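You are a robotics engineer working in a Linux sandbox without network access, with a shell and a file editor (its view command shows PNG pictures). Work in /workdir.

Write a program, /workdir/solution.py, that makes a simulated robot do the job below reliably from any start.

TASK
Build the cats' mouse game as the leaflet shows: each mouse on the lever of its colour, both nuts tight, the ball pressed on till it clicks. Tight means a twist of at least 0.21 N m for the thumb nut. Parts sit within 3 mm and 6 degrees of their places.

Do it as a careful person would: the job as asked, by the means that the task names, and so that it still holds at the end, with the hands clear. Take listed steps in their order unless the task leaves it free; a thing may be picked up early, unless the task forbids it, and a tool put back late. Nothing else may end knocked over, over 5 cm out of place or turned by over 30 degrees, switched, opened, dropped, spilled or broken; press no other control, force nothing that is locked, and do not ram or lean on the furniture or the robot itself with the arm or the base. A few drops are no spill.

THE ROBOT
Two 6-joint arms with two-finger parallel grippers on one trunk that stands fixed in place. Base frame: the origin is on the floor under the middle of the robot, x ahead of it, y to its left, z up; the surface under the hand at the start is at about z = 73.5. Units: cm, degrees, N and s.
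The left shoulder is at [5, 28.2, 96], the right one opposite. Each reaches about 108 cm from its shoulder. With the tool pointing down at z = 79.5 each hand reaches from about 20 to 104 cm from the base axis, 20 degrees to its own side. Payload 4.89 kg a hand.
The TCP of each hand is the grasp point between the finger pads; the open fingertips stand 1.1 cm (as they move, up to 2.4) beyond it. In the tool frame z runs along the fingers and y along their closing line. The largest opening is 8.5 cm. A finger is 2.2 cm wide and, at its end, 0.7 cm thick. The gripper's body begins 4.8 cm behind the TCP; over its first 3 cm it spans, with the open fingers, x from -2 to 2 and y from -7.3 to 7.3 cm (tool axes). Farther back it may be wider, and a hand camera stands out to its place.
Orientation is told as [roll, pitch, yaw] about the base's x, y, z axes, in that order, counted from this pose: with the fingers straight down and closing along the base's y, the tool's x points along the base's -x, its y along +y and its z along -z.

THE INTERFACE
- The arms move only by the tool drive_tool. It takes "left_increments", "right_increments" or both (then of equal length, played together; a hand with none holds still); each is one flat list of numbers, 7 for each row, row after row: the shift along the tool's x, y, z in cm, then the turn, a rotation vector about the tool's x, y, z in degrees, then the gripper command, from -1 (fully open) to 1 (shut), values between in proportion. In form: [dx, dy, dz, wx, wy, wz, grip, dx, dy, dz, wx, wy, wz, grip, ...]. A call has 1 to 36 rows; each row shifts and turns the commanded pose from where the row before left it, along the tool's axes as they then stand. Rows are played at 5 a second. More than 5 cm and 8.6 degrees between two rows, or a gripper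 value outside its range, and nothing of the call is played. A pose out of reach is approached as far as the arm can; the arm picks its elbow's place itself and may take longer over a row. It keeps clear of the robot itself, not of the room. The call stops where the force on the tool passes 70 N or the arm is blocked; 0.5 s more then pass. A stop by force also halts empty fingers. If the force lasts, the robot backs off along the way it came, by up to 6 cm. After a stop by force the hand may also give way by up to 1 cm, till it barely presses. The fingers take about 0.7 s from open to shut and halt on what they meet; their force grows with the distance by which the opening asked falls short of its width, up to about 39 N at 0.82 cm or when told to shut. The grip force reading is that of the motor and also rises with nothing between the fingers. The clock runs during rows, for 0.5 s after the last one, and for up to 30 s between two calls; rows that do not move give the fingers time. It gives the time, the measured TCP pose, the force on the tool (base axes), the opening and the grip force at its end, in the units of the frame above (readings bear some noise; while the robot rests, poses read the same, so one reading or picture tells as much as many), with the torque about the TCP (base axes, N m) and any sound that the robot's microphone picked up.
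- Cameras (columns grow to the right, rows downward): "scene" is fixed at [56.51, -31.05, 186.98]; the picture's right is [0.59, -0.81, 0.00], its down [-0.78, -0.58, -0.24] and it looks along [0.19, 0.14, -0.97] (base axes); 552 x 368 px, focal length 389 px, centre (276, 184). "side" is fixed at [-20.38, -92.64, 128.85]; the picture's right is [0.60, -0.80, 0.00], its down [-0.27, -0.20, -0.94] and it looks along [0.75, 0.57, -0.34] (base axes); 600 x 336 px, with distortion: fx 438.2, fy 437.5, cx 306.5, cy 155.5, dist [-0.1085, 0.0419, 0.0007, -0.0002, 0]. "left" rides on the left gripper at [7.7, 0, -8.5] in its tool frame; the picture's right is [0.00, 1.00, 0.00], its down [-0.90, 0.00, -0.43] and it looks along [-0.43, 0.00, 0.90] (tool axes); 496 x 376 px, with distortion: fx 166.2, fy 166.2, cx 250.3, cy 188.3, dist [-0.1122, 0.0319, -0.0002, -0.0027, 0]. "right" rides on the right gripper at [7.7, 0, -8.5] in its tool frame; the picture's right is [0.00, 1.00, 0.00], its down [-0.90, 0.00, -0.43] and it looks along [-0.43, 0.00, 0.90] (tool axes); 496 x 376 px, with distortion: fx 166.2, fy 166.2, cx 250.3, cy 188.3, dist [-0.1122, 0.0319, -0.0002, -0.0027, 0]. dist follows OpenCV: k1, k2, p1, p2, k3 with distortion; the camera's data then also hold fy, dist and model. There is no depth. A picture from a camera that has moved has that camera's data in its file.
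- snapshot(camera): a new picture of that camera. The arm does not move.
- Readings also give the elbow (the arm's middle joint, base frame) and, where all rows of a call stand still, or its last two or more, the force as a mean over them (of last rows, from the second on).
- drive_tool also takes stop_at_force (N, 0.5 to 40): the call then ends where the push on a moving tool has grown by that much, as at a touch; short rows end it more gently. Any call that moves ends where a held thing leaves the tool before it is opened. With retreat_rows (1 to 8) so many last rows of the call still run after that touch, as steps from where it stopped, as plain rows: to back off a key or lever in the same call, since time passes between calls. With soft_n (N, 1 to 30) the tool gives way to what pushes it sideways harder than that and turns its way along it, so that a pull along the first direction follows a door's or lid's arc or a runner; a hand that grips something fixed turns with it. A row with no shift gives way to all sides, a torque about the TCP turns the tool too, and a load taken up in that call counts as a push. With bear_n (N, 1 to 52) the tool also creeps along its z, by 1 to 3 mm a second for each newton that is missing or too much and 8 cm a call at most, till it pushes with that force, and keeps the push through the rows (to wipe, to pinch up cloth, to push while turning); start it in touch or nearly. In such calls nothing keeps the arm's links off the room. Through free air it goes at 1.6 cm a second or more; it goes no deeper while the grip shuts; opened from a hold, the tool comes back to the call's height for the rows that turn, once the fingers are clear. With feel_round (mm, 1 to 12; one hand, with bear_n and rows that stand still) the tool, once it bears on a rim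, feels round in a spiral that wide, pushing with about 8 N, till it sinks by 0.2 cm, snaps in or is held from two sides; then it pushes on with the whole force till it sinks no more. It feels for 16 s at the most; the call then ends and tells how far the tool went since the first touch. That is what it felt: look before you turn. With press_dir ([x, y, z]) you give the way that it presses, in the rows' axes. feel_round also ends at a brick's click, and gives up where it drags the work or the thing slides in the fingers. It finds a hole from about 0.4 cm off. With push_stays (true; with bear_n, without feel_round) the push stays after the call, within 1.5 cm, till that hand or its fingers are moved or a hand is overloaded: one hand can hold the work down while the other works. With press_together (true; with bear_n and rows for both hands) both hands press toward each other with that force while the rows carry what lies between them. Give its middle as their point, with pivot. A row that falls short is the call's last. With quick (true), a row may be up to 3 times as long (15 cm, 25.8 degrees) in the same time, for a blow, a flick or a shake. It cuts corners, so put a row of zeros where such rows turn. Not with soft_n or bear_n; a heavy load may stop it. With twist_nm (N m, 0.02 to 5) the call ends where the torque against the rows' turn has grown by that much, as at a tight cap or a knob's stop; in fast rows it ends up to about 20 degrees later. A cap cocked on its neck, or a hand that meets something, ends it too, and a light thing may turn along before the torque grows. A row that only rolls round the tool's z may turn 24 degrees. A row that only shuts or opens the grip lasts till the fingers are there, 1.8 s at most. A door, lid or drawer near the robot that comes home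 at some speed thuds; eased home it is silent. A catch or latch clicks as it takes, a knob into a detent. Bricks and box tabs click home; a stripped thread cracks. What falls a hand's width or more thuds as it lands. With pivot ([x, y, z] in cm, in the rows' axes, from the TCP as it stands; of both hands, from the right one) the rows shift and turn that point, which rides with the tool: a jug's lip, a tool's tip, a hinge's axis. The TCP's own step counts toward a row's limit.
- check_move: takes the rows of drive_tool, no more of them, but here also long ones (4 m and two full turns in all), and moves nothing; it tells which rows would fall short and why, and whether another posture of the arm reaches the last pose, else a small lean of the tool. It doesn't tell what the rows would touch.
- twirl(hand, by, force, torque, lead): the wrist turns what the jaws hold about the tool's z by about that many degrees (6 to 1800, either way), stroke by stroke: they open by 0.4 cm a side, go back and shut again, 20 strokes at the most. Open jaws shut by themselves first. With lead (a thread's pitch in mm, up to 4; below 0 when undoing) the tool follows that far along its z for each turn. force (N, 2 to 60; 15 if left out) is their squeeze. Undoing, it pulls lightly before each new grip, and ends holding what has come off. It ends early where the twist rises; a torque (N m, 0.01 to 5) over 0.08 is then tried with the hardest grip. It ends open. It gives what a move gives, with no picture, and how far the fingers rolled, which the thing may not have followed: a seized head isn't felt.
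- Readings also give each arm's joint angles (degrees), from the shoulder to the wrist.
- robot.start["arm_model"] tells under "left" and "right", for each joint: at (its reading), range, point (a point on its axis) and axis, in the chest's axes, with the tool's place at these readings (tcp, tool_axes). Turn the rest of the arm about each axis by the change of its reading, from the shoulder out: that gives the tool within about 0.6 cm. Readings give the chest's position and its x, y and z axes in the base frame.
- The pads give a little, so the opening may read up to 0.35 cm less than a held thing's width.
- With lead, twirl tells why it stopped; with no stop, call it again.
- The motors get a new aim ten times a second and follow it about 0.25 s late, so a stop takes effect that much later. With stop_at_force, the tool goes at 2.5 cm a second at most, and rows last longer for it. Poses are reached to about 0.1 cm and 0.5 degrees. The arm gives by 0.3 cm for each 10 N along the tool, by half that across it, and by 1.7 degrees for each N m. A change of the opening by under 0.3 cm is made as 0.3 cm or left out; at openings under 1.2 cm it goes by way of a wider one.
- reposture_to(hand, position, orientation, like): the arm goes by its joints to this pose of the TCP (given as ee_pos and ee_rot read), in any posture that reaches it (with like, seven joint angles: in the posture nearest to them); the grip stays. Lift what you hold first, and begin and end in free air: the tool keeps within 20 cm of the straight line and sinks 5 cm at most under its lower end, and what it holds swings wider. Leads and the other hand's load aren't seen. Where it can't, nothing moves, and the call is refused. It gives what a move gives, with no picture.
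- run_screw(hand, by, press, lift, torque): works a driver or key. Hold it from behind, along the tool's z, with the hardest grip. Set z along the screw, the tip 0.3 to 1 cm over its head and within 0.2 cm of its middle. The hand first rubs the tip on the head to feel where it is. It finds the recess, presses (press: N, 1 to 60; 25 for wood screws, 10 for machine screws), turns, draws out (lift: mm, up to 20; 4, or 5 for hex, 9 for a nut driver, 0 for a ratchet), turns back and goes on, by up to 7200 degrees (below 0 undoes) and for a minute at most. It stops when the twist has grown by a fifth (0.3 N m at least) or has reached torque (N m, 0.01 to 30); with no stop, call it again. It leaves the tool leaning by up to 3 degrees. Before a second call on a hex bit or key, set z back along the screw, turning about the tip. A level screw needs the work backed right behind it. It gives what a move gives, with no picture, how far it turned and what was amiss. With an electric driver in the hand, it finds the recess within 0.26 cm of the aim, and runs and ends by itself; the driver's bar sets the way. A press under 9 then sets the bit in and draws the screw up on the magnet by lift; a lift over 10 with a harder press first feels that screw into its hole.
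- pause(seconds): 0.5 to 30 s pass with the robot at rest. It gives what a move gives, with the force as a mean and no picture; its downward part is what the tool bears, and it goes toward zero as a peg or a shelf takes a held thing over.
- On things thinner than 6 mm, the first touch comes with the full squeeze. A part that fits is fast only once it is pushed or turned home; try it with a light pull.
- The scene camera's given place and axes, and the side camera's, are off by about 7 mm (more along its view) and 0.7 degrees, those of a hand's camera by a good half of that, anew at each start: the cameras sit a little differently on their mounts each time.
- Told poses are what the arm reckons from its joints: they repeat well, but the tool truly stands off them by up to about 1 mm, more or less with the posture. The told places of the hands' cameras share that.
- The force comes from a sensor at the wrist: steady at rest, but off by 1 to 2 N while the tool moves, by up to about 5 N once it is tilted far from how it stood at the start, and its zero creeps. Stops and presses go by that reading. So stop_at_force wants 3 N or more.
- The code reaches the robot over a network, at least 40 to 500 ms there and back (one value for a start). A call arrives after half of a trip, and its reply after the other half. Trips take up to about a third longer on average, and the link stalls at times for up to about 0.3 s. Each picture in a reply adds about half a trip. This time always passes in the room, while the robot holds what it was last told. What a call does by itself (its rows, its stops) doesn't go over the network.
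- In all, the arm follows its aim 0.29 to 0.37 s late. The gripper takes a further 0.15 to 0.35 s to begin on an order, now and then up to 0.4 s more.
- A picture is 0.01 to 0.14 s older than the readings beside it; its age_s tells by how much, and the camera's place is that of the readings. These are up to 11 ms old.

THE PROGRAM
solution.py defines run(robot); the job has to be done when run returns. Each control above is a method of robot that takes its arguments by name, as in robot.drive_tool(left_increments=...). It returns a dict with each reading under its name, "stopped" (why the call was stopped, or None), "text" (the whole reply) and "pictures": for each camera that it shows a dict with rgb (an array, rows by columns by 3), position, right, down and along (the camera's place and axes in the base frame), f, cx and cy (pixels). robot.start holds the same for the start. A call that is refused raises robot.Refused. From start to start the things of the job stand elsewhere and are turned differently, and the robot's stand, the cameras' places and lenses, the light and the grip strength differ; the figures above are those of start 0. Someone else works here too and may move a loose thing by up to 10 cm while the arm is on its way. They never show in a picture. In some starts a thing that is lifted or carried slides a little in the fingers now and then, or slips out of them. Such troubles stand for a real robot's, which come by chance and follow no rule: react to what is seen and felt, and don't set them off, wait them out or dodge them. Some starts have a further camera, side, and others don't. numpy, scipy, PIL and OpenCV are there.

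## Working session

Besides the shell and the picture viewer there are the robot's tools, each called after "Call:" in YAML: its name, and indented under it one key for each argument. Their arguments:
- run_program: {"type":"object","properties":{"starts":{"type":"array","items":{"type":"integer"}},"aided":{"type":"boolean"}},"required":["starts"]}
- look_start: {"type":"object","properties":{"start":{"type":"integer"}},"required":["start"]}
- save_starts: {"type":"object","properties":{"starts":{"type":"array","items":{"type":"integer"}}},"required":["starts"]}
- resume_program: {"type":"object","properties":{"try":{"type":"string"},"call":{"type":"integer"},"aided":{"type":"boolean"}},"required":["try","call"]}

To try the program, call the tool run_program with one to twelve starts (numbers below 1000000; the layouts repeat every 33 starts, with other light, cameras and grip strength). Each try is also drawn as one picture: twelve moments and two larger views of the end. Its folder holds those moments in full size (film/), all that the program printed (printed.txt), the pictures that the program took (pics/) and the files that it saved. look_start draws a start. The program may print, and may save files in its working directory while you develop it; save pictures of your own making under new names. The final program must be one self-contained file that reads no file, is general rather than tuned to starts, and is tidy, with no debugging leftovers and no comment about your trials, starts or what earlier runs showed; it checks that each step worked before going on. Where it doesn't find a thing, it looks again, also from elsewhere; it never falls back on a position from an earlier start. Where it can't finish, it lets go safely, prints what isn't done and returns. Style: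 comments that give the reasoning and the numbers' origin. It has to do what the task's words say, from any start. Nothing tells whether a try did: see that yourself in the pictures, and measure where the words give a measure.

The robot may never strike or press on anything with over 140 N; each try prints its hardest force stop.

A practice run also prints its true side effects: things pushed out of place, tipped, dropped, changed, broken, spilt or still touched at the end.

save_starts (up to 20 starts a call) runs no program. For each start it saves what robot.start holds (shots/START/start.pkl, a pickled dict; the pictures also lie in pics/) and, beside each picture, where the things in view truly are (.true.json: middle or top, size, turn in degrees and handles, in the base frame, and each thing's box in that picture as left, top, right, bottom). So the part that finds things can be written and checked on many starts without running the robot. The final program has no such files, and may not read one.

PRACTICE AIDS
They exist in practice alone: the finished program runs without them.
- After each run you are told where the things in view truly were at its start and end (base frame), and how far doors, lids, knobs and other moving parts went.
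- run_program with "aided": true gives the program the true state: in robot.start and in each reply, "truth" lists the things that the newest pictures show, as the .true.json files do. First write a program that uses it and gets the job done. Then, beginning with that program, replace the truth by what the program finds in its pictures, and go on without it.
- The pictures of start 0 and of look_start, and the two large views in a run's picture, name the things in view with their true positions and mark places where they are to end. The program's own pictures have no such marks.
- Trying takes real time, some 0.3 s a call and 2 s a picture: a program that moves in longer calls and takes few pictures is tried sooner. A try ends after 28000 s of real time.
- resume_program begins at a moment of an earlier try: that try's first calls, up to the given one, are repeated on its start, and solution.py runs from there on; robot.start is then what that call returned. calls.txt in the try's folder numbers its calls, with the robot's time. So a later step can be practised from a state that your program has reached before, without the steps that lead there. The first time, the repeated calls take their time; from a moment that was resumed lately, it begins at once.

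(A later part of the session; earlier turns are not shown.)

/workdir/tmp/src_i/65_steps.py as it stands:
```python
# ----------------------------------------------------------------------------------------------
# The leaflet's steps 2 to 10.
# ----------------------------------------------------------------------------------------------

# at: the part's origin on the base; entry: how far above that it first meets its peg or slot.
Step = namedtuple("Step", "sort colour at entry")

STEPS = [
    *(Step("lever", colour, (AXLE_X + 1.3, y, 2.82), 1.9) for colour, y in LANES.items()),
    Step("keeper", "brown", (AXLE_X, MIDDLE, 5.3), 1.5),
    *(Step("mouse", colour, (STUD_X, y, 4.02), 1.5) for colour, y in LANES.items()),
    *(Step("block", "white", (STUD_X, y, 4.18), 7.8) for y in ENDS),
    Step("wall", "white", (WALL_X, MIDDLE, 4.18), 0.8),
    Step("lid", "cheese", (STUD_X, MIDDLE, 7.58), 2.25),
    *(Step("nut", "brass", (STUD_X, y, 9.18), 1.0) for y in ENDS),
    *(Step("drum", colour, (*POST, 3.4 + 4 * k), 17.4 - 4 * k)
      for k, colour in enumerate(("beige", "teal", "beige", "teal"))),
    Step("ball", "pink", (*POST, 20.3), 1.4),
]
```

```bash
cd /workdir; grep -n -i "mouse\|EARS\|EYES" src/20_parts.py src/60_plan.py src/65_steps.py src/70_hands.py src/80_build.py src/45_scene.py src/40_find.py | cut -c1-190; sed -n 150,180p src/70_hands.py; sed -n 242,300p src/70_hands.py
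```

```text
src/20_parts.py:71:    """The paw is at -x, the mouse's peg at +x."""
src/20_parts.py:100:# Points on a mouse's ears and eyes. It looks along -x, at the paw of its lever.
src/20_parts.py:101:EARS = np.array([(0.5, side * y, z) for side in (1, -1)
src/20_parts.py:103:EYES = np.array([(-0.88, side * 0.41, 3.59) for side in (1, -1)])
src/20_parts.py:106:def mouse_shape():
src/20_parts.py:107:    mouse = Shape().lathe([(1.34, 0), (1.33, 2.0), (1.25, 2.6), (1.1, 3.2), (0.86, 3.7), (0.6, 4.1),
src/20_parts.py:110:    return mouse.join(nose, np.eye(4))
src/20_parts.py:169:    "mouse": Kind(mouse_shape(), [LEVEL], [(LEVEL, 2.2), (turn(Y, 92), 1.5)],
src/65_steps.py:11:    *(Step("mouse", colour, (STUD_X, y, 4.02), 1.5) for colour, y in LANES.items()),
src/70_hands.py:165:            if part.T is None:  # it may also have been taken for another: a yellow mouse for a nut
src/70_hands.py:175:                if part.sort == "mouse" and part.lean < 5:
src/70_hands.py:196:        if part.sort == "mouse" and part.lean < 5:
src/80_build.py:8:FIRM = 10  # N; more than feeling round bears with, so that never starts on a part that is sinking
src/80_build.py:32:        """Where the base is too far off, clears the way and draws it nearer, by a bearing or by
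src/80_build.py:83:        # A mouse's peg is on a lever, and that has some play.
src/80_build.py:85:                  if step.sort == "mouse" and p.name == f"{step.colour} lever"]
src/80_build.py:114:        chamfer or past a rub; if it stays, it bears on a rim, and the hand feels round."""
src/80_build.py:253:        if (part.name != f"{step.colour} {step.sort}" or part.sort in ("mouse", "nut")
src/80_build.py:334:        if step.sort == "mouse":
src/80_build.py:338:    def face_front(self, arm, mouse):
src/80_build.py:339:        """A mouse may turn as it is carried. Seen from three sides, its turn shows to about 1.5
src/80_build.py:349:                views.append(self.look_at(arm, mouse.centre, views, but=mouse))
src/80_build.py:350:            body = Body(mouse.shape, mouse.T, (0.2, 0.2, 0.1, 1, 1, 1), part=mouse)
src/80_build.py:352:            mouse.T = facing(body, views, 25)
src/80_build.py:353:            log("   facing", mouse.colour, round(off(mouse.T), 1), round(body.support, 2), [round(off(facing(body, [v], 25))) for v in views])  # DBG
src/80_build.py:354:            if abs(off(mouse.T)) < 4 or body.support < 0.5 or twists == 5:
src/80_build.py:357:            left_over += 0.6 * off(mouse.T) * bool(twists)
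src/80_build.py:358:            holds = Holds([arm], mouse.kind, [mouse.T], Ground(scene, mouse))
src/80_build.py:361:                raise Setback(f"the {mouse.name} cannot be turned on its peg")
src/80_build.py:362:            self.grasp(mouse, move, views)
src/80_build.py:363:            twist = off(arm.tool @ mouse.T) + left_over
src/80_build.py:365:            arm.go(turned(arm.aim, -twist * Z, (arm.aim @ mouse.T)[:3, 3]))
src/80_build.py:367:            mouse.missed = 0
src/80_build.py:368:        if abs(off(mouse.T)) > 6 and body.support > 0.5:
src/80_build.py:369:            raise Setback(f"the {mouse.name} does not face its paw")
src/45_scene.py:79:            *[("nut", "brass")] * 2, *(("mouse", colour) for colour in LANES)]]
src/40_find.py:126:def facing(mouse, views, within=180):
src/40_find.py:127:    """The pose of a fitted mouse, spun about its own axis by up to `within` degrees so that its
src/40_find.py:128:    eyes and ears fit too."""
src/40_find.py:133:        body = Body(mouse.shape, mouse.pose_in(view), (0.15, 0.15, 0.05, 0.01, 0.01, 0.01))
src/40_find.py:141:        for marks, image, patch, sure in (EARS, pink, 1.6, 0.4), (EYES, dark, 0.8, 0.05):
src/40_find.py:146:            seen = ~(hidden(points, eye, mouse.shape, T, -0.05)
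src/40_find.py:149:    return mouse.T @ spins[np.argmax(gaussian_filter1d(score, 2, mode="wrap") - 1e-4 * abs(angles))]
        if not self.scene.find_base(views):
            self.scene.base.T = None
            raise Setback("the base was not found")
        x, y, _ = self.scene.base.T[:3, 3]
        for arm in self.arms[::-1]:
            for angles in (0, 0, 65), (0, -35, 0), (0, 0, -65):
                place = (min(x - 9, 79), arm.side * max(arm.side * (y + 2), -2), 99)
                self.travel(arm, tool_pose(place, angles))
                views.append(arm.look())
        self.scene.calibrate(views)
        self.scene.find_parts(views)

    def inspect(self, part):
        """Close looks from different sides tell just how a loose part lies."""
        for _ in range(3):
            if part.T is None:  # it may also have been taken for another: a yellow mouse for a nut
                self.scene.find_again(self.survey(), [part] * (self.attempt % 2))
            if part.T is None:
                break
            point, arm, views = part.centre, self.nearest(part.centre), []
            for _ in range(2 + part.astray):
                views.append(self.look_at(arm, point, views, but=part))
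            if self.scene.over_base(point):
                self.scene.find_base_near(views)
            if self.scene.find_near(part, views) and np.linalg.norm(part.centre - point) < 3:
                if part.sort == "mouse" and part.lean < 5:
                    part.T = facing(part, views)
                return views
        raise Setback(f"the {part.name} was not found")

    def grasp(self, part, move, views):
    def close_on(self, part, move, tool, back):
        """Brings the open hand to the tool pose, against the direction `back`, and grips."""
        arm = move.arm
        arm.go(shifted(tool, back * 0.9))
        stopped = arm.go(tool, step=0.5, stop_at_force=TOUCH)
        if stopped and apart(arm.tool, tool)[0] > 0.25:
            arm.go(shifted(tool, back))
            raise Setback(f"the fingers met something beside the {part.name}")
        # A hard grip would squeeze the ball's bore oval, and then it would not go on its pin.
        width = move.width - 0.3 * part.kind.soft
        arm.grip(width if part.kind.soft else 0)
        for _ in range(3):  # now and then the jaws overshoot by a mm or two
            if part.kind.soft and arm.opening < width - 0.05:
                arm.grip(move.width + 0.5)
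                arm.grip(width)
        log("   width", arm.opening, move.width, "off", (inv(arm.tool) @ tool)[:3, 3], rotvec((inv(arm.tool) @ tool)[:3, :3]), "F", arm.read("ft_force"), stopped)  # DBG
        if abs(width - arm.opening) > 0.4:
            arm.grip(move.wide)
            arm.go(shifted(tool, back))
            raise Setback(f"the {part.name} was not gripped as planned")
        # The pads centre the part; along them it is off by as much as the arm fell short.
        part.T = pose((inv(arm.tool) @ tool)[:3, 3] * (1, 0, 1)) @ inv(move.grip)
        self.held, self.move, self.width, part.held = part, move, arm.opening, True

    def in_hand(self, view):
        """Where the held part is in the fingers: as it was taken, unless it has slid."""
        part, others = self.held, self.scene.bodies(self.held, near=view.tool[:3, 3], radius=10)
        # The squeezed ball looks farther off than it is. Hanging straight, it slides only along z.
        scale = (0.02, 1, 1, 1, 1, 1) if part.kind.soft else 1
        fits = []
        # A freer fit always matches a little better, so it has to be better by a clear margin.
        for slack, margin in (GRIPPED, 0), (SLID, 0.15), (SWUNG, 0.25):
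            body = Body(part.shape, part.T, np.multiply(slack, scale), True, part)
            fit([body], [view], others, (8, 5, 3, 2, 1) if margin else (2, 1.5, 1))
            fits.append((body.support - margin, body))
        taken, best = fits[0][1], max(fits, key=lambda entry: entry[0])[1]
        if max(body.support for _, body in fits) < 0.35:
            raise Setback(f"the {part.name} is not seen in the fingers")
        if best is not taken:
            log("   SLID", (best.T - part.T)[:3, 3], rotvec(best.T[:3, :3] @ part.T[:3, :3].T), np.array([b.support for _, b in fits]))  # DBG
            part.T = best.T
        return Body(part.shape, part.T, taken.slack, True, part)

    def hand_over(self):
        """The other hand takes the held part over in the air."""
        part, first, second = self.held, self.move, self.move.then
        giver, taker = first.arm, second.arm
        self.travel(giver, first.goal @ first.grip)
        self.in_hand(giver.look())
        tool = giver.tool @ part.T @ inv(first.goal) @ second.start @ second.grip
        back, taker.asked = -RISE * tool[:3, 2], second.wide
        log("   hand over", giver.name, giver.tool[:3, 3], angles_of(giver.tool), tool[:3, 3], angles_of(tool))  # DBG
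        self.fly(taker, shifted(tool, 2 * back))
        taker.grip(second.wide)
        self.close_on(part, second._replace(start=second.goal), tool, back)
        self.move = self.move._replace(wide=second.release)
        giver.grip(first.release)
        giver.go(shifted(giver.aim, -2 * RISE * giver.aim[:3, 2]), step=1.5)
```

```bash
cd /workdir; cat exp.sh build.sh tidy.sh; ls exp; cat src/99_debug.py; ls runs | tail -30
```

```text
#!/bin/bash
# exp.sh file : solution.py = core + experiment
cd /workdir && ./build.sh && cat core.py $1 > solution.py && python3 -m py_compile solution.py && wc -l solution.py
#!/bin/bash
cd /workdir; cat src/*.py > core.py
#!/bin/bash
# tidy.sh : final.py = src without the debug module and DBG lines
cd /workdir; cat $(ls src/*.py | grep -v 99_debug) | grep -v '# DBG' > final.py; python3 -m py_compile final.py; wc -l final.py
ball.py
ball1.py
ball2.py
ball3.py
ball4.py
ball5.py
ball6.py
ball7.py
ball8.py
ball9.py
cap1.py
face.py
feel.py
flip.py
hand.py
hand1.py
lid1.py
mspin.py
rest.py
rest2.py
stress.py
stress1.py
stud.py
survey.py


import pickle, time, os, traceback
np.set_printoptions(precision=2, suppress=True, linewidth=250)
CALLS = [0]
LOG = []
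def log(*a):
    with open("log.txt", "a") as f: print(f"[{CALLS[0]}]", *a, file=f)
def state_of(b):
    S = b.scene
    return dict(parts=[(p.T, p.held, p.on_base, p.flat, p.merit) for p in (S.base, *S.parts)], board=S.board.T, built=[S.parts.index(p) for p in S.built],
                arms=[(a.aim, a.asked, a.camera.error, a.camera.woods) for a in b.arms], width=b.width, calls=CALLS[0], places=[np.median(a.camera.places, 0) if a.camera.places else None for a in b.arms],
                move=b.move and tuple(b.move._replace(arm=b.arms.index(b.move.arm), then=None)))
def restore(b, st):
    S = b.scene
    for p, v in zip((S.base, *S.parts), st["parts"]):
        p.T, p.held, p.on_base, p.flat, p.merit = v
        if p.held: b.held = p
    S.built[:] = [S.parts[k] for k in st["built"]] if "built" in st else sorted((p for p in S.parts if p.on_base is not None), key=lambda p: np.argmin([np.linalg.norm(p.on_base[:3, 3] - s.at) for s in STEPS]))
    S.board.T, b.width, CALLS[0] = st["board"], st["width"], st["calls"]
    if st.get("move"): m = Move(*st["move"]); b.move = m._replace(arm=b.arms[m.arm])
    for a, v in zip(b.arms, st["arms"]):
        a.aim, a.asked, a.camera.error, a.camera.woods = v
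        a.camera.places = [st["places"][b.arms.index(a)]] * 20 if "places" in st else []
        a.camera.woods = [w for w in a.camera.woods if not np.isnan(w).any()]
MARKS = {}
def mark(name, b, **more):
    st = state_of(b); st.update({k: tuple(v) if isinstance(v, tuple) else v for k, v in more.items()}); st["name"] = name
    MARKS[CALLS[0]] = st
    if name != "hover": log("=====", name, more.get("step", ("", ""))[:2], f"t={max(a.reply['time'] for a in b.arms):.0f}")
    pickle.dump((MARKS, LOG), open("marks.pkl", "wb"))
class Spy:
    def __init__(self, robot):
        self.robot, self.start, self.b, self.Refused = robot, robot.start, None, robot.Refused
    def __getattr__(self, name):
        def call(**k):
            r = getattr(self.robot, name)(**k)
            CALLS[0] += 1
            e = {x: y for x, y in r.items() if x not in ("pictures", "text", "truth")}
            if name == "snapshot":
                e["picture"] = {x: y for x, y in r["pictures"][k["camera"]].items() if x != "rgb"}
                e["state"] = state_of(self.b) if self.b else None
                e["opening"] = [a.opening for a in self.b.arms if a.name == k["camera"]][0]
                e["tool"] = [a.tool for a in self.b.arms if a.name == k["camera"]][0]
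                e["truth"] = r.get("truth")
                os.makedirs("views", exist_ok=True)
                cv2.imwrite(f"views/{CALLS[0]}.png", np.asarray(r["pictures"][k["camera"]]["rgb"])[:, :, ::-1])
                if e["state"]: e["state"]["arms"] = [(*v[:3], np.median(v[3], 0) if v[3] else None) for v in e["state"]["arms"]]
            elif r["stopped"] or name != "drive_tool": e["text"] = r["text"]
            for x in r:
                if 'leant' in x or 'blocked' in str(r.get('stopped')) and x == 'stopped': log('!!!!', x, r['stopped'])
            LOG.append((CALLS[0], name, {x: y for x, y in k.items()}, e))
            return r
        return call
_init = Hands.__init__
def _spied(self, robot):
    spy = Spy(robot); _init(self, spy); spy.b = self
Hands.__init__ = _spied
_run = run
def guarded(f):
    def run(robot):
        try: f(robot)
        except SystemExit: pass
        except Exception: print(traceback.format_exc()[-700:])
        pickle.dump((MARKS, LOG), open("marks.pkl", "wb"))
    return run
run = guarded(_run)
def resumed(robot, run, call):
    """Builder in the state of the last mark or snapshot up to this call."""
    M, L = pickle.load(open(f"/workdir/runs/{run}/marks.pkl", "rb"))
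    start = pickle.load(open("/workdir/shots/0/start.pkl", "rb"))
    class R:
        def __getattr__(self, name): return getattr(robot, name)
    r = R(); r.start = start
    b = Builder(r)
    if call in M: st = M[call]
    else:
        st = [l for l in L if l[0] <= call and l[1] == "snapshot"][-1][3]["state"]
        st["arms"] = [(*v[:3], [v[3]] * 9) for v in st["arms"]]
    restore(b, st); CALLS[0] = call
    MARKS.update({k: v for k, v in M.items() if k <= call}); LOG.extend(l for l in L if l[0] <= call)
    for a in b.arms:
        a.reply = [l for l in L if l[0] <= call and l[1] != "snapshot"][-1][3]
        if call not in M: a.aim = a.tool
    return b, st
def extra(r):
    return [l for l in r["text"].split("\n") if not l.startswith(("time", "left", "right", "chest", "hardest", "stops so"))]
def between(A, B, share):
    rot = Rotation.from_rotvec(rotvec(A[:3, :3].T @ B[:3, :3]) * share, degrees=True)
    return pose(A[:3, 3] + share * (B[:3, 3] - A[:3, 3]), A[:3, :3] @ rot.as_matrix())


def wrap(degrees, period=360):
    return (degrees + period / 2) % period - period / 2


def rays(self, pixels):
    K = np.array([[self.focal[0], 0, self.centre[0]], [0, self.focal[1], self.centre[1]],
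                  [0, 0, 1]])
    flat = cv2.undistortPointsIter(np.reshape(pixels, (-1, 1, 2)).astype(float), K, self.dist,
                                   None, None, (3, 30, 1e-6)).reshape(-1, 2)
    return unit(np.c_[flat, np.ones(len(flat))]) @ self.eye[:3, :3].T

View.rays = rays
043_start96
044_start96
045_start96
046_start96
047_start96
048_start96
049_start96
050_start97
051_start100
051_start101
051_start102
051_start103
051_start104
051_start105
051_start106
051_start107
051_start108
051_start99
052_start109
052_start110
052_start111
052_start112
052_start113
052_start114
052_start115
052_start116
052_start117
052_start118
052_start119
052_start120
```

```bash
cd /workdir; cat exp/mspin.py; echo ------; cat exp/face.py; sed -n 96,112p src/20_parts.py; sed -n 128,202p src/20_parts.py; for r in runs/04[3-9]_start96; do echo == $r; cat $r/log.txt | head -40 | cut -c1-160; done
```

```text
@guarded
def run(robot):
    b, st = resumed(robot, '038_start67', 246)
    arm = b.arms[0]; rng = np.random.default_rng(1)
    def truth():
        r = robot.snapshot(camera="left")
        return next(t for t in r["truth"] if t["name"] == "yellow mouse")
    t = truth()
    at = np.array(t["centre"]); at[2] = BOARD + 1.5 - 0.6 + finger_reach(2.7)
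    arm.asked = 4.3
    first = True
    for th in [*range(42, 139, 3), *range(136, 42, -3)]:
        at[:2] = t["centre"][:2]
        yaw = (t["yaw"] + th - 90 + 90 + 40) % 180 - 90 - 40
        tool = tool_pose(at, (0, 0, yaw))
        tool = shifted(tool, tool[:3, 1] * rng.uniform(-0.12, 0.12) + tool[:3, 0] * rng.uniform(-0.1, 0.1))
        if first: b.travel(arm, shifted(tool, 5 * Z)); first = False
        elif apart(arm.aim, tool)[1] > 30: arm.go(shifted(arm.aim, 5 * Z), shifted(tool, 5 * Z))
        arm.go(tool, step=1)
        arm.grip(0)
        arm.go(shifted(tool, 1.5 * Z))
        u = truth()
        w = arm.opening
        arm.go(tool, step=0.5); arm.grip(4.3)
        v = truth()
        log(th, wrap(u["yaw"] - t["yaw"]), wrap(v["yaw"] - u["yaw"]), "ends at", th - wrap(u["yaw"] - t["yaw"]), w, u["tilt"])
        t = v
------
@guarded
def run(robot):
    M, L = pickle.load(open("/workdir/runs/040_start97/marks.pkl", "rb"))
    n = [n for n, m in M.items() if m['name'] == 'hover' and m['step'][:2] == ('mouse', 'yellow')][-1]
    b, st = resumed(robot, '040_start97', n)
    arm = b.move.arm; b.last = b.held
    b.held.T = b.held.T @ pose(rot=turn(Z, 8))
    b.seat(arm, b.held, Step(*st['step']), st['spin'])
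    take = Builder.seat
    for err in -7, 6:
        def seat(self, arm, part, step, spin):
            part.T = part.T @ pose(rot=turn(Z, err)); take(self, arm, part, step, spin)
        Builder.seat = seat
        b.persist(b.build_next)
    nut.lathe([(0.76, -1.0), (0.76, -0.48)], foot=0.5)
    return nut.hole((0, 0, 0.48), 0.37).hole((0, 0, -1.0), 0.37, -1)


# Points on a mouse's ears and eyes. It looks along -x, at the paw of its lever.
EARS = np.array([(0.5, side * y, z) for side in (1, -1)
                 for y, z in ((1.05, 3.65), (1.1, 3.4), (1.3, 3.5), (1.3, 3.2))])
EYES = np.array([(-0.88, side * 0.41, 3.59) for side in (1, -1)])


def mouse_shape():
    mouse = Shape().lathe([(1.34, 0), (1.33, 2.0), (1.25, 2.6), (1.1, 3.2), (0.86, 3.7), (0.6, 4.1),
                           (0.24, 4.52)], foot=0.3).hole((0, 0, 0), 0.45, -1)
    nose = Shape().lathe([(0.21, 4.46), (0.21, 4.6), (0.14, 4.71), (0.04, 4.76)], own=False, foot=0)
    return mouse.join(nose, np.eye(4))


    depths: how far past that line the fingertips may go
    sides: how far beside that line the middle of the pads may be
    soft:  whether the grip squashes it
    """

    def __init__(self, shape, same, rests, grips, depths, falls=(), sides=(0,), round_=False,
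                 soft=False):
        self.shape, self.grips, self.depths, self.sides = shape, grips, depths, sides
        self.round, self.soft = round_, soft
        self.middle = (shape.cloud.min(0) + shape.cloud.max(0)) / 2
        self.size = np.linalg.norm(shape.cloud, axis=1).max()
        self.long = self.size > 5
        self.thinnest = min(*np.ptp(shape.cloud, axis=0), *(width for *_, width in grips))
        self.same = np.array([pose(rot=R) for R in same])
        self.rests, self.falls = ([(pose((0, 0, -(shape.cloud @ R[2]).min()), R), level)
                                   for R, level in ways] for ways in (rests, falls))

    def yaws(self, rest, step):
        """The turns on the floor, a step apart, that differ for a part that rests so."""
        twins = (rest @ self.same @ inv(rest))[:, 2, 2] > 0.999
        return np.arange(0, 360 / twins.sum() - 1, step)


LEVEL = np.eye(3)
HALF_TURNS = [LEVEL, turn(X, 180), turn(Y, 180), turn(Z, 180)]
SPINS = [turn(Z, a) for a in range(0, 360, 15)]
FLIPS_AND_SPINS = SPINS + [R @ turn(X, 180) for R in SPINS]

THIN = (-0.2, 0, 0.15, 0.3, 0.4)  # a flat part leaves the fingertips little room over the table

KINDS = {
    "base": Kind(base_shape(), [LEVEL], [(LEVEL, PLATE)],
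                 [((AXLE_X, MIDDLE - 5, 3.6), *way) for way in ((Y, 2.75), (X, 2.4))], (0.5, 1.0)),
    # A fallen lever lies on its peg and its paw, and it may lean on an end of its axle as well.
    "lever": Kind(lever_shape(), [LEVEL], [(LEVEL, 1.1)],
                  [((x, 0, 0.52), *way) for x in (2.2, 4.0, -3.7, 6.8)
                   for way in ((Y, 2.0), (Z, 1.05))], THIN,
                  [(turn(Y, -4) @ turn(X, 180), 2.0), (turn(X, 133), 2.2), (turn(X, -133), 2.2)]),
    "keeper": Kind(slab(2.36, 24.94, 1.16, [(0, y, 0.45) for y in (-11.3, 11.3)]), HALF_TURNS,
                   [(LEVEL, 1.2)], [((0, y, 0), *way) for y in (0, 5, -5, 9, -9)
                                    for way in ((X, 2.4), (Z, 1.2))], THIN, [(turn(Y, 90), 2.4)]),
    "mouse": Kind(mouse_shape(), [LEVEL], [(LEVEL, 2.2), (turn(Y, 92), 1.5)],
                  [*(((0, 0, 1.5), R[1], 2.7) for R in SPINS[:12]), ((0, 0, 2.25), Z, 4.5)],
                  (0.3, 0.6, 1.0), round_=True),
    "block": Kind(slab(5.54, 2.38, 5.44, [(0, 0, 0.43), (-1.8, 0, 0.33), (1.8, 0, 0.33)]),
                  HALF_TURNS, [(LEVEL, 5.5), (turn(X, 90), 2.4), (turn(Y, 90), 5.6)],
                  [((0, 0, 0), X, 5.6), ((0, 0, 0), Y, 2.4)], (-0.6, -0.3, 0, 0.3)),
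    "wall": Kind(slab(1.55, 24.8, 5.47), HALF_TURNS, [(LEVEL, 5.5), (turn(Y, 90), 1.6)],
                 [*(((0, y, 1.5), X, 1.6) for y in (0, 3, -3, 6, -6, 10, -10)),
                  *(((0, y, 0), Z, 5.5) for y in (0, 5, -5, 9, -9))], (0, 0.5, 1.0)),
    "lid": Kind(slab(5.58, 25.58, 1.16, [(0, y, 1.81) for y in (-7.5, -2.5, 2.5, 7.5)]
                     + [(0, y, 0.42) for y in (-11.3, 11.3)]), HALF_TURNS,
                [(LEVEL, 1.2)], [*(((0, y, 0), X, 5.6) for y in (0, 5, -5, 10, -10)),
                                 *(((1.5, y, 0), Z, 1.2) for y in (0, 5, -5))], THIN,
                [(turn(Y, 90), 5.6)]),
    # Hub up, a nut lies so low that a leaning hand gets it only with the corners of the pads.
    # It may also lean on its rim and its hub.
    "nut": Kind(nut_shape(), SPINS,
                [(LEVEL, 1.4), (turn(Y, 90), 1.5), (turn(Y, 180), 1.0), (turn(Y, 41), 1.5)],
                [((0, 0, 0), Y, 2.8)], (0.05, 0.2, 0.45, 0.7), sides=(0, 0.75, -0.75), round_=True),
    "drum": Kind(drum_shape(), FLIPS_AND_SPINS, [(LEVEL, 4.0), (turn(Y, 90), 3.0)],
                 [((0, 0, 0), Y, 5.2)], (0.4, 0.8, 1.2), round_=True),
    # Lying, the ball leans on its collar's rim: 2.84 cos 75 + 1.32 sin 75 is its radius.
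    "ball": Kind(ball_shape(), SPINS, [(LEVEL, 3.0), (turn(Y, 75), 2.2)], [((0, 0, 0), Y, 4.0)],
                 (0.5, 0.8, 1.1, 1.4), round_=True, soft=True),
}

# Colours as ln(red / green), ln(green / blue) and ln(brightness), less those of the wood around.
COLOURS = {
    "red": (0.55, -0.14, -0.3), "yellow": (0.03, 0.39, 0.1), "green": (-0.55, 0.18, -0.28),
    "blue": (-0.38, -0.58, -0.25), "teal": (-0.68, -0.23, -0.3), "beige": (-0.01, 0.09, 0.06),
    "white": (-0.12, -0.16, 0.45), "brown": (0.12, 0.0, -0.56), "cheese": (-0.01, 0.37, 0.19),
    "brass": (0.12, 0.46, -0.42), "pink": (0.25, -0.3, 0.1), "beech": (0.04, 0.04, 0.07),
    "ear": (0.12, -0.28, 0.2),
}
== runs/043_start96
[627]    slip on 0.24 0.62 [-0.05  0.03  0.38] [1.3 0.7 0.4] stopped in row 12 (right hand): the held thing left the tool; the commanded pose is now the measure
[629]    slip on 0.4 0.49 [ 0.02 -0.01  0.09] [-0.2  0.3  2.9] None
[631]    slip on 0.5 0.14 [-0.01 -0.   -0.36] [ 0.8  0.3 -0.1] None
[637]    press 10 [ 0.07  0.02 -0.19] [0.2 0.8 9.4] None
[638]    press 18 [ 0.04  0.01 -0.32] [-0.6  0.5 17.2] snap
[641]    seated [ 0.06 -0.05 -0.26] [ 0.23 -0.58 -0.1 ] off 0.29 sup 0.93 0.80 base [77.11 -2.96 74.49] [-0.4  -0.8  -0.56]
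== runs/044_start96
[628]    slip on 0.26 0.71 [-0.06  0.07  0.45] [ 0.5  0.3 -0.3] stopped in row 12 (right hand): the held thing left the tool; the commanded pose is now the meas
[630]    slip on 0.53 0.6 [0.05 0.08 0.07] [-0.2  2.2  3.7] None
[632]    slip on 0.74 0.16 [ 0.04 -0.07 -0.58] [ 1.6  1.6 -0.3] None
== runs/045_start96
[625] === off [0.   0.55 0.  ]
[628]    slip on 0.94 1.28 2.9 [-0.01  0.02  0.34] [1.1 2.3 1.5] True
[630]    slip on 1.4 0.94 5.9 [ 0.01 -0.03 -0.46] [1.  0.3 2.6] False
[632] the ball missed its pin
[634]    set down [-0.    0.05 -0.56] False
[670] base [77.4  -3.73 74.49] [-1.5  -1.79  3.67] [0.51 0.35 0.33 0.32 0.35 0.34]
== runs/046_start96
[625] === off [0.  0.9 0. ]
[628]    slip on 0.85 1.42 9.3 [-0.04  0.07  0.57] [0.9 0.8 0.5] True
[630]    slip on 0.33 0.02 5.0 [ 0.04 -0.07 -0.31] [ 0.1 -0.1  3.5] False
[630] NOT CAUGHT
[636] base [77.2  -2.9  74.36] [-0.01 -0.5  -0.6 ] [0.76]
[636] ===== step ('ball', 'pink') t=1826
[640] fell in? pink ball 0.2787266890527921 [-0.23  0.1   0.49]
[646] base [77.19 -2.9  74.43] [-0.06 -1.01 -0.62] [0.81]
[652] base [77.21 -2.91 74.45] [-0.12 -1.03 -0.59] [0.81]
[652] holds pink ball [ 74.52 -14.91  94.91] [ -2.2  -12.07  20.48] merit 0.66 lean 63 flat False
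[655] take pink ball right angles [  0.    49.77 -90.02] shift [ 0.03 -0.04  0.01] 3.7deg merit 0.79
[660]    width 3.76 4.0 off [-0.06  0.01  0.09] [-0.19 -0.13  0.08] F [2.8 2.9 1.5] None
[661]    draw in [13.88  1.83  0.6 ] 1.15 2.82
[664]    set down [-0.09 -0.03 -0.7 ] False
[670] holds pink ball [ 91.58 -30.71  76.23] [ 14.68 -27.65   1.46] merit 0.71 lean 75 flat True
[670] plan pink ball [ 91.58 -30.71  76.23] merit 0.71 lean 75 flat True None
[673] take pink ball right angles [ -0.   -40.08   7.08] shift [-0.    0.01 -0.02] 0.1deg merit 0.99
[676]    width 3.71 4.0 off [ 0.07 -0.03  0.08] [0.24 0.22 0.17] F [ 0.5  2.2 -0.3] None
[678]    set down [ 0.01  0.03 -0.4 ] False
[684] holds pink ball [ 90.88 -31.11  76.82] [ 14.   -28.07   2.06] merit 0.88 lean 0 flat True
[684] plan pink ball [ 90.88 -31.11  76.82] merit 0.88 lean 0 flat True 0.0
[687] take pink ball right angles [ 0.   -0.06  0.06] shift [ 0. -0. -0.] 0.0deg merit 0.94
[691]    width 3.76 4.0 off [ 0.02 -0.01  0.02] [-0.   -0.26  0.04] F [ 1.   0.7 -0.4] None
[695]    line up [ 0.07  0.1  -1.55] [-0.89  1.53 -0.03] held [-0.   -0.02 -0.07] [-0.44 -1.12 -0.  ] base 0.08 [-0.22 -0.74 -0.66] sup [0.78 0.54]
[697]    line up [-0.07 -0.02  0.08] [0.04 0.24 0.01] held [-0.   -0.01 -0.05] [-0.58 -1.52 -0.01] base 0.08 [-0.27 -0.72 -0.64] sup [0.76 0.5 ]
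[701]    slip on 0.05 0.34 4.5 [-0.06 -0.    0.29] [ 1.1  0.3 -0.3] False
[707]    press 10 [-0.09 -0.02 -0.02] [1.  0.5 9. ] None
[708]    press 18 [-0.08  0.01 -0.12] [-1.6  0.1 16.8] snap
[711]    seated [ 0.11 -0.05 -0.12] [ 0.12  0.09 -0.05] off 0.17 sup 0.95 0.75 base [77.1  -2.94 74.48] [-0.4  -0.82 -0.6 ]
== runs/047_start96
[625] === off [0.  0.9 0. ]
[628]    slip on 0.85 1.42 9.3 [-0.04  0.07  0.57] [0.9 0.8 0.5] True
[630]    lifted -0.07
[631]    SLID [ 0.    0.03 -0.52] [-0.08  0.02 -0.  ] [0.41 0.64 0.5 ]
[631] the ball missed its pin
[633]    set down [ 0.06  0.05 -0.66] False
[669] base [77.13 -2.87 74.42] [-0.2  -0.88 -0.52] [0.82]
== runs/048_start96
[625] === off [0.  0.9 0. ]
[628]    slip on 0.92 1.37 6.4 [-0.07  0.08  0.45] [1.6 1.  0.7] True
[630]    lifted None 3.01 6.7 [-0.03  0.04  3.53]
[631]    SLID [0.   0.03 0.13] [-0.11 -9.32 -0.  ] [0.51 0.63 0.8 ]
[631] the ball missed its pin
== runs/049_start96
[625] === off [0.  0.9 0. ]
[628]    slip on 0.86 1.46 11.5 [-0.04  0.06  0.6 ] [0.9 0.6 0.5] True
[630]    lifted None 2.96 8.2 [-0.05  0.03  3.61]
[631]    SLID [-0.01 -0.   -0.31] [-0.17 -0.43  0.  ] [0.43 0.6  0.54]
[631] the ball missed its pin
[633]    set down [0.08 0.05 0.12] True
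[639] holds pink ball [ 86.67 -31.52  76.82] [  9.87 -28.53   2.11] merit 0.65 lean 0 flat True
[639] plan pink ball [ 86.67 -31.52  76.82] merit 0.65 lean 0 flat True 0.0
[642] take pink ball right angles [ 0.04  0.03 -0.03] shift [ 0.01  0.02 -0.01] 0.0deg merit 0.97
[645]    width 3.71 4.0 off [-0.12 -0.02  0.06] [-0.04  0.03 -0.17] F [0.8 0.8 0.5] None
[649]    line up [ 0.02 -0.08 -1.56] [-0.45  0.8   0.32] held [-0.    0.03 -0.02] [-0.23 -1.02 -0.  ] base 0.07 [-0.23 -0.74 -0.64] sup [0.79 0.57]
[651]    line up [0.02 0.01 0.06] [-0.06  0.22 -0.27] held [-0.    0.03 -0.03] [-0.27 -1.06  0.  ] base 0.07 [-0.29 -0.75 -0.63] sup [0.78 0.6 ]
[653] === off [-0.7 -0.  -0. ]
[656]    slip on 0.06 0.46 10.0 [-0.1   0.06  0.4 ] [0.2 0.7 0.8] False
[659]    lifted None 2.91 0.0 [-0.13  0.05  3.38]
[660] the ball missed its pin
[662]    set down [-0.01  0.02 -0.66] False
[698] base [77.13 -2.87 74.41] [-0.2  -0.84 -0.52] [0.82]
```

```bash
cd /workdir; grep -l "ends at" runs/*/log.txt; for f in $(grep -l "ends at" runs/*/log.txt); do grep "ends at" $f | cut -c1-120; done; sed -n 60,140p src/80_build.py
```

```text
runs/039_start67/log.txt
[252] 42 -1.0 0.0 ends at 43.0 2.68 0
[257] 45 0.0 0.0 ends at 45.0 2.64 0
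[262] 48 -1.0 0.0 ends at 49.0 2.64 0
[267] 51 0.0 0.0 ends at 51.0 2.64 0
[272] 54 1.0 1.0 ends at 53.0 2.64 0
[277] 57 0.0 0.0 ends at 57.0 2.68 0
[282] 60 2.0 0.0 ends at 58.0 2.68 0
[287] 63 0.0 0.0 ends at 63.0 2.68 0
[292] 66 0.0 0.0 ends at 66.0 2.68 0
[297] 69 0.0 0.0 ends at 69.0 2.68 0
[302] 72 0.0 0.0 ends at 72.0 2.68 0
[307] 75 0.0 0.0 ends at 75.0 2.68 0
[312] 78 0.0 0.0 ends at 78.0 2.68 0
[317] 81 0.0 0.0 ends at 81.0 2.64 0
[322] 84 0.0 0.0 ends at 84.0 2.68 0
[327] 87 0.0 0.0 ends at 87.0 2.68 0
[332] 90 0.0 0.0 ends at 90.0 2.68 0
[337] 93 0.0 0.0 ends at 93.0 2.68 0
[342] 96 -1.0 0.0 ends at 97.0 2.64 0
[347] 99 1.0 0.0 ends at 98.0 2.64 0
[352] 102 0.0 1.0 ends at 102.0 2.68 1
[357] 105 0.0 0.0 ends at 105.0 2.68 0
[362] 108 0.0 0.0 ends at 108.0 2.68 0
[367] 111 0.0 0.0 ends at 111.0 2.68 0
[372] 114 -1.0 0.0 ends at 115.0 2.68 0
[377] 117 0.0 0.0 ends at 117.0 2.68 0
[382] 120 0.0 0.0 ends at 120.0 2.68 0
[387] 123 0.0 0.0 ends at 123.0 2.68 0
[392] 126 0.0 0.0 ends at 126.0 2.64 0
[397] 129 -1.0 0.0 ends at 130.0 2.64 0
[402] 132 0.0 0.0 ends at 132.0 2.64 0
[407] 135 0.0 0.0 ends at 135.0 2.64 0
[412] 138 0.0 1.0 ends at 138.0 2.68 0
[417] 136 0.0 1.0 ends at 136.0 2.68 0
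[422] 133 1.0 0.0 ends at 132.0 2.64 0
[427] 130 0.0 -1.0 ends at 130.0 2.64 0
[432] 127 0.0 0.0 ends at 127.0 2.64 0
[437] 124 0.0 0.0 ends at 124.0 2.68 0
[442] 121 0.0 0.0 ends at 121.0 2.68 0
[447] 118 0.0 0.0 ends at 118.0 2.68 0
[452] 115 0.0 0.0 ends at 115.0 2.68 0
[457] 112 -1.0 0.0 ends at 113.0 2.68 0
[462] 109 0.0 0.0 ends at 109.0 2.68 0
[467] 106 0.0 1.0 ends at 106.0 2.68 0
[472] 103 0.0 0.0 ends at 103.0 2.68 0
[477] 100 1.0 0.0 ends at 99.0 2.68 0
[482] 97 0.0 0.0 ends at 97.0 2.64 0
[487] 94 0.0 0.0 ends at 94.0 2.68 0
[492] 91 0.0 0.0 ends at 91.0 2.68 0
[497] 88 0.0 0.0 ends at 88.0 2.68 0
[502] 85 0.0 0.0 ends at 85.0 2.68 0
[507] 82 0.0 0.0 ends at 82.0 2.64 0
[512] 79 -1.0 0.0 ends at 80.0 2.68 0
[517] 76 0.0 0.0 ends at 76.0 2.68 1
[522] 73 0.0 0.0 ends at 73.0 2.68 0
[527] 70 0.0 0.0 ends at 70.0 2.68 0
[532] 67 1.0 0.0 ends at 66.0 2.68 0
[537] 64 0.0 0.0 ends at 64.0 2.68 0
[542] 61 0.0 0.0 ends at 61.0 2.68 0
[547] 58 0.0 0.0 ends at 58.0 2.68 0
[552] 55 0.0 0.0 ends at 55.0 2.68 0
[557] 52 1.0 0.0 ends at 51.0 2.64 0
[562] 49 0.0 0.0 ends at 49.0 2.64 0
[567] 46 -1.0 0.0 ends at 47.0 2.64 0
[572] 43 0.0 0.0 ends at 43.0 2.68 0
        if self.stretch_for(base.T) > 0.989:
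            raise Setback("the base did not come along")

    def see_with_game(self, views, *trials):
        """Fits the game and the trials to the same pictures, so that the arm's errors drop out."""
        scene, slack = self.scene, (0.3, 0.3, 0.08, 0.2, 0.2, 1)
        game = scene.fit_game(scene.base.T, slack, views, (4, 2, 1, 0.6), trials)
        if game.support < 0.45:
            raise Setback("the base is not where it was")
        scene.move_base(game.T)
        return game

    def line_up(self, arm, step, spin):
        """Brings the part just over its seat, first seen from a little higher. Returns the tool
        pose at which it will be home."""
        scene, part, views = self.scene, self.held, []
        seat = scene.base.T @ pose(step.at) @ spin
        first = arm.within_reach(shifted(seat @ inv(part.T), (step.entry + HOVER + 1.5) * Z))
        if step.sort in ("nut", "ball"):  # these must hit best, so the peg is seen from two sides
            aside = -70 if angles_of(first)[2] > -35 else 70
            self.travel(arm, arm.within_reach(turned(first, aside * Z, seat[:3, 3])))
            views.append(arm.look())
        self.travel(arm, first)
        # A mouse's peg is on a lever, and that has some play.
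        levers = [p for p in scene.parts
                  if step.sort == "mouse" and p.name == f"{step.colour} lever"]
        for _ in range(5):
            view, before = arm.look(), part.T
            held = self.in_hand(view)
            views = [*views, view] if part.T is before else [view]
            pegs = [Body(p.shape, p.T, (0.2, 0.2, 0.1, 0.5, 0.5, 1.5), part=p) for p in levers]
            base = self.see_with_game(views, held, *pegs)
            seat = base.T @ pose(step.at) @ spin
            for peg in pegs:
                seat[:2, 3] = apply(peg.T, (6.2, 0, 2))[:2]
            home, up = seat @ inv(held.T), (step.entry + HOVER) * base.T[:3, 2]
            log("   line up", (home[:3, 3] + up - view.true_tool[:3, 3]), rotvec(home[:3, :3] @ view.true_tool[:3, :3].T), "held", (held.T - part.T)[:3, 3], rotvec(held.T[:3, :3] @ part.T[:3, :3].T), "base", round(base.T[2, 3] - BOARD, 2), rotvec(base.T[:3, :3]), "sup", np.array([b.support for b in (base, held, *pegs)]))  # DBG
            slid, swung = apart(held.T, inv(self.move.grip))
            if slid > 0.3 or swung > 3:
                off_axis = angle(home[:3, 2], -Z) > 3 or abs(held.T[0, 3]) > 0.3
                if (Ground(scene).room(arm, home, self.move.release) < -0.1
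                        or arm.posture(home)[0] > STRETCH or step.sort == "nut" and off_axis):
                    raise Setback(f"the {part.name} has slid too far in the fingers")
            ends = apply(held.T, part.shape.cloud)
            miss = abs(apply(shifted(home, up), ends) - apply(view.true_tool, ends)) / (1, 1, 3)
            arm.go(shifted(home, up) @ inv(view.true_tool) @ arm.aim, step=1)
            self.check_hold(arm)
            if miss.max() < 0.25:
                break
        part.T = held.T
        return shifted(arm.aim, -up)

    def lower(self, arm, home):
        """Lowers the part till it touches. Where that is too soon, a firmer push gets it over a
        chamfer or past a rub; if it stays, it bears on a rim, and the hand feels round."""
        down = unit(home[:3, 3] - arm.aim[:3, 3])

        def left():
            return (home[:3, 3] - arm.tool[:3, 3]) @ down

        # The pictures tell the height of home to 0.1 mostly and 0.4 at worst; no rim is under 0.7.
        for _ in range(3):
            for force, pace, near in (TOUCH, 0.4, 0.35), (FIRM, 0.2, 0.55):
                arm.go(shifted(arm.aim, (left() + 0.4) * down), step=pace, stop_at_force=force)
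                self.check_hold(arm)
                log("   lower", force, arm.tool[:3, 3] - home[:3, 3], "F", arm.read("ft_force"), "M", arm.read("moment"), bool(arm.reply["stopped"]), *extra(arm.reply)[1:])  # DBG
                if left() < near:
                    return
            arm.play([arm.aim] * 2, bear_n=8, feel_round=3, press_dir=list(down @ arm.aim[:3, :3]))
            self.check_hold(arm)
            log("   feel", arm.tool[:3, 3] - home[:3, 3], "F", arm.read("ft_force"), [x[:90] for x in extra(arm.reply)])  # DBG
            if left() < near:
                return
        raise Setback(f"the {self.held.name} does not go in")

    def start_thread(self, arm, home):
        """Sets the nut on its stud and turns it with a light push. The thread takes it from up to
        0.15 off; then it sinks from 1.25 over its seat to 0.75. Else a spot beside is tried."""
        for offset in (0 * X, *0.17 * ring(6)):
            arm.go(shifted(home, offset + 1.6 * Z), shifted(home, offset + 1.5 * Z))
            arm.go(shifted(home, offset + 0.3 * Z), step=0.2, stop_at_force=TOUCH)
```

```bash
cd /workdir; sed -n 1,125p src/50_arm.py; grep -n "def release" -A22 src/70_hands.py; sed -n 64,73p runs/051_start107/log.txt | cut -c1-200; sed -n 300,337p src/80_build.py
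```

```text
# ----------------------------------------------------------------------------------------------
# The arms.
# ----------------------------------------------------------------------------------------------

DOWN = np.diag([-1.0, 1.0, -1.0])  # the tool at roll, pitch and yaw 0
OPEN = 8.5
STRETCH = 0.992  # the elbow is still bent by 15 degrees


def tool_pose(at, angles=(0, 0, 0)):
    return pose(at, Rotation.from_euler("xyz", angles, degrees=True).as_matrix() @ DOWN)


def angles_of(T):
    return Rotation.from_matrix(T[:3, :3] @ DOWN).as_euler("xyz", degrees=True)


def line(A, B, step, angle_step=8.4):
    """Poses from A (left out) to B. Roll, pitch and yaw change evenly, so the wrist never goes
    round the back, where its joint ends."""
    a, b = angles_of(A), angles_of(B)
    roll, pitch, yaw = abs(b - a)
    count = int(max(np.linalg.norm(B[:3, 3] - A[:3, 3]) / step,
                    np.hypot(roll + yaw, pitch) / angle_step)) + 1
    return [tool_pose(A[:3, 3] + s * (B[:3, 3] - A[:3, 3]), a + s * (b - a))
            for s in np.arange(1, count + 1) / count]


class Arm:
    """One arm: where its links go, how it is driven, and its camera."""

    # Link lengths from arm_model: upper arm, forearm, sideways step, wrist link, wrist to TCP.
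    UPPER, FORE, SIDE, WRIST, HAND = 42.5, 39.2, 13.3, 10.0, 24.2

    def __init__(self, robot, name):
        self.robot, self.name, self.side = robot, name, 1 if name == "left" else -1
        self.reply, self.camera, self.clicked = robot.start, Camera(), False
        self.shoulder = (np.array(robot.start["chest position"]) + np.array(
            robot.start["arm_model"][name]["point"][0]) @ np.array(robot.start["chest axes"]))
        self.aim, self.asked = self.tool, OPEN  # the commanded pose and opening
        self.shunned = []  # tool poses at which the present step has gone wrong

    def read(self, key):
        return np.array(self.reply[f"{self.name}_{key}"], float)

    @property
    def tool(self):
        return tool_pose(self.read("ee_pos"), self.read("ee_rot"))

    @property
    def opening(self):
        return float(self.read("width"))

    def posture(self, T):
        """For tool poses: the stretch of the arm (1 is straight), the last joint's angle, and
        the points that its wrist and forearm run through."""
        along = T[..., :3, 2]
        wrist = T[..., :3, 3] - self.HAND * along
        x, y, _ = np.moveaxis(wrist - self.shoulder, -1, 0)
        outward = np.arcsin(np.minimum(self.SIDE / np.hypot(x, y), 1))
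        bearing = np.arctan2(y, x) + self.side * outward
        across = np.stack([-np.sin(bearing), np.cos(bearing), 0 * bearing], -1)
        link = unit(np.cross(along, across))
        bend = wrist - self.WRIST * link
        end = bend + self.side * self.SIDE * across
        roll = np.degrees(np.arctan2(-np.sum(link * T[..., :3, 1], -1),
                                     -np.sum(link * T[..., :3, 0], -1)))
        stretch = np.linalg.norm(end - self.shoulder, axis=-1) / (self.UPPER + self.FORE)
        return stretch, roll, [wrist, bend, (bend + end) / 2, end,
                               *(end + k * unit(self.shoulder - end) for k in (8, 16, 24))]

    def reaches(self, T):
        stretch, roll, _ = self.posture(T)
        return stretch < STRETCH and abs(roll) < 160 and abs(angles_of(T)[2]) < 170

    def within_reach(self, T):
        """T, drawn in toward the shoulder if it is too far out."""
        for _ in range(3):
            excess = max(self.posture(T)[0] - STRETCH, 0) * (self.UPPER + self.FORE)
            T = shifted(T, excess * unit((self.shoulder - T[:3, 3]) * (1, 1, 0)))
        return T

    def rows(self, path):
        rows, last = [], self.aim
        for T in path:
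            step = inv(last) @ T
            rows += [*step[:3, 3], *rotvec(step[:3, :3]), 1 - 2 * self.asked / OPEN]
            last = T
        return [float(value) for value in rows]

    def note(self, reply, goal):
        """Keeps the commanded pose by reckoning, free of noise, unless the tool is elsewhere."""
        self.reply = reply
        self.clicked |= any(sound in str(reply.get("heard")) for sound in ("snap", "click"))
        distance, turning = apart(goal, self.tool)
        self.aim = self.tool if reply["stopped"] or distance > 0.15 or turning > 0.6 else goal

    def play(self, path, **options):
        """Drives through the poses; returns why it was stopped, or None."""
        while path:
            piece, path = path[:36], path[36:]
            self.note(self.robot.drive_tool(**{f"{self.name}_increments": self.rows(piece)},
                                            **options), piece[-1])
            if self.reply["stopped"] or not path:
                break
            path = line(self.aim, path[0], 4.9) + path[1:]
        return self.reply["stopped"]

    def go(self, *goals, step=4.0, **options):
        path = [self.aim]
        for goal in goals:
            path += line(path[-1], goal, step)
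        return self.play(path[1:], **options)

    def grip(self, opening):
        self.asked = float(np.clip(opening, 0, OPEN))
        for _ in range(3):  # a thing that shifts between the pads ends the call early
            if not self.play([self.aim] * 2):
                break
        return self.opening

    def look(self):
        picture = self.robot.snapshot(camera=self.name)["pictures"][self.name]
        self.camera.places.append(apply(inv(self.tool), picture["position"]))
        return View(picture, self.camera, self.opening)
301:    def release(self, arm, opening, rise=RISE):
302-        part, self.held = self.held, None
303-        part.T, part.held = arm.tool @ part.T, False
304-        arm.grip(opening)
305-        arm.go(arm.within_reach(shifted(arm.aim, rise * Z)), step=1.5)
306-
307-    def set_down(self, place):
308-        """Lowers the held part till it touches; returns how far over the place that was."""
309-        arm, tool = self.move.arm, place @ inv(self.held.T)
310-        self.travel(arm, shifted(tool, RISE * Z))
311-        arm.go(shifted(tool, -0.6 * Z), step=0.5, stop_at_force=TOUCH)
312-        self.check_hold(arm)
313-        log("   set down", arm.tool[:3, 3] - tool[:3, 3], bool(arm.reply["stopped"]))  # DBG
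314-        return arm.tool[2, 3] - tool[2, 3]
315-
316-    def put_back(self):
317-        self.set_down(self.move.start)
318-        self.release(self.move.arm, self.move.wide)
319-
320-    def shift(self, part, move, views):
321-        """Moves a part to a free spot."""
322-        self.take(part, move, views)
323-        if move.then:
[201] plan red mouse [ 78.12 -39.34  76.68] merit 0.80 lean 0 flat True 1.7
[204] take red mouse right angles [-0.34 -4.84  9.03] shift [-0.   -0.02  0.02] 1.0deg merit 0.92
[207]    width 2.68 2.7 off [ 0.06  0.02 -0.05] [ 0.13 -0.04 -0.13] F [-0.3  0.4  0.1] None
[209]    line up [-0.24 -0.1  -1.67] [ 0.   -0.32  0.11] held [-0.02  0.01 -0.03] [-0.13  0.18  0.01] base 0.05 [-0.04  0.08 -0.02] sup [0.75 0.65 0.81]
[211]    line up [ 0.01  0.06 -0.  ] [0.27 0.15 0.08] held [-0.01  0.02 -0.05] [-0.13  0.32  0.01] base 0.03 [-0.11  0.08 -0.03] sup [0.77 0.69 0.79]
[213]    lower 4 [0.02 0.02 1.52] F [ 0.4  1.1 -1.1] M [-0.15  0.06  0.  ] True
[214]    lower 10 [ 0.02 -0.04  0.17] F [-2.2  0.5  9.1] M [-0.19  0.04 -0.03] False
[221]    facing red -1.2 0.79 [1, 1, -2]
[222]    seated [-0.01 -0.29  0.02] [-0.6   0.12 -0.06] off 0.29 sup 0.91 0.67 base [ 81.74 -18.07  74.47] [-0.1   0.11  0.04]
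[222] ===== step ('mouse', 'yellow') t=558
                if not done and scene.over_base(part.centre, 1):
                    self.put_aside(part)
                part.astray = False
                if done:
                    return
        self.fetch_base()
        step = STEPS[len(scene.built)]
        loose = [p for p in scene.parts
                 if p.name == f"{step.colour} {step.sort}" and p not in scene.built]
        part = min(loose, key=lambda p: 999 if p.T is None else
                   np.linalg.norm(p.centre - apply(scene.base.T, step.at)) + 2 * p.lean)
        move, views = self.prepare(part, step)
        self.take(part, move, views)
        arm, spin = move.arm, inv(scene.base.T @ pose(step.at)) @ move.goal
        if step.sort == "nut":  # from this turn of the hand, its strokes keep clear of the post
            spin = pose(rot=turn(Z, -angles_of(move.goal @ move.grip)[2])) @ spin
        mark("hover", self, step=step, arm=arm.name, spin=spin)  # DBG
        self.seat(arm, part, step, spin)

    def seat(self, arm, part, step, spin):
        home, place = self.line_up(arm, step, spin), pose(step.at) @ spin
        if step.sort == "nut":
            self.start_thread(arm, home)
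            self.tighten(arm, home)
        elif step.sort == "ball":
            self.slip_on(arm, home)
            self.release(arm, self.move.release)
            self.press_on(arm, self.scene.base.T @ place)
        else:
            self.lower(arm, home)
            # The light base goes along with the part where the hand has pushed it aside.
            aside = (arm.tool - home)[:3, 3] * (1, 1, 0)
            self.scene.move_base(shifted(self.scene.base.T, 0.7 * aside))
            self.release(arm, self.move.release, max(RISE, step.entry + HOVER))
        if step.sort == "mouse":
            self.face_front(arm, part)
        self.check_seat(arm, part, place)
```

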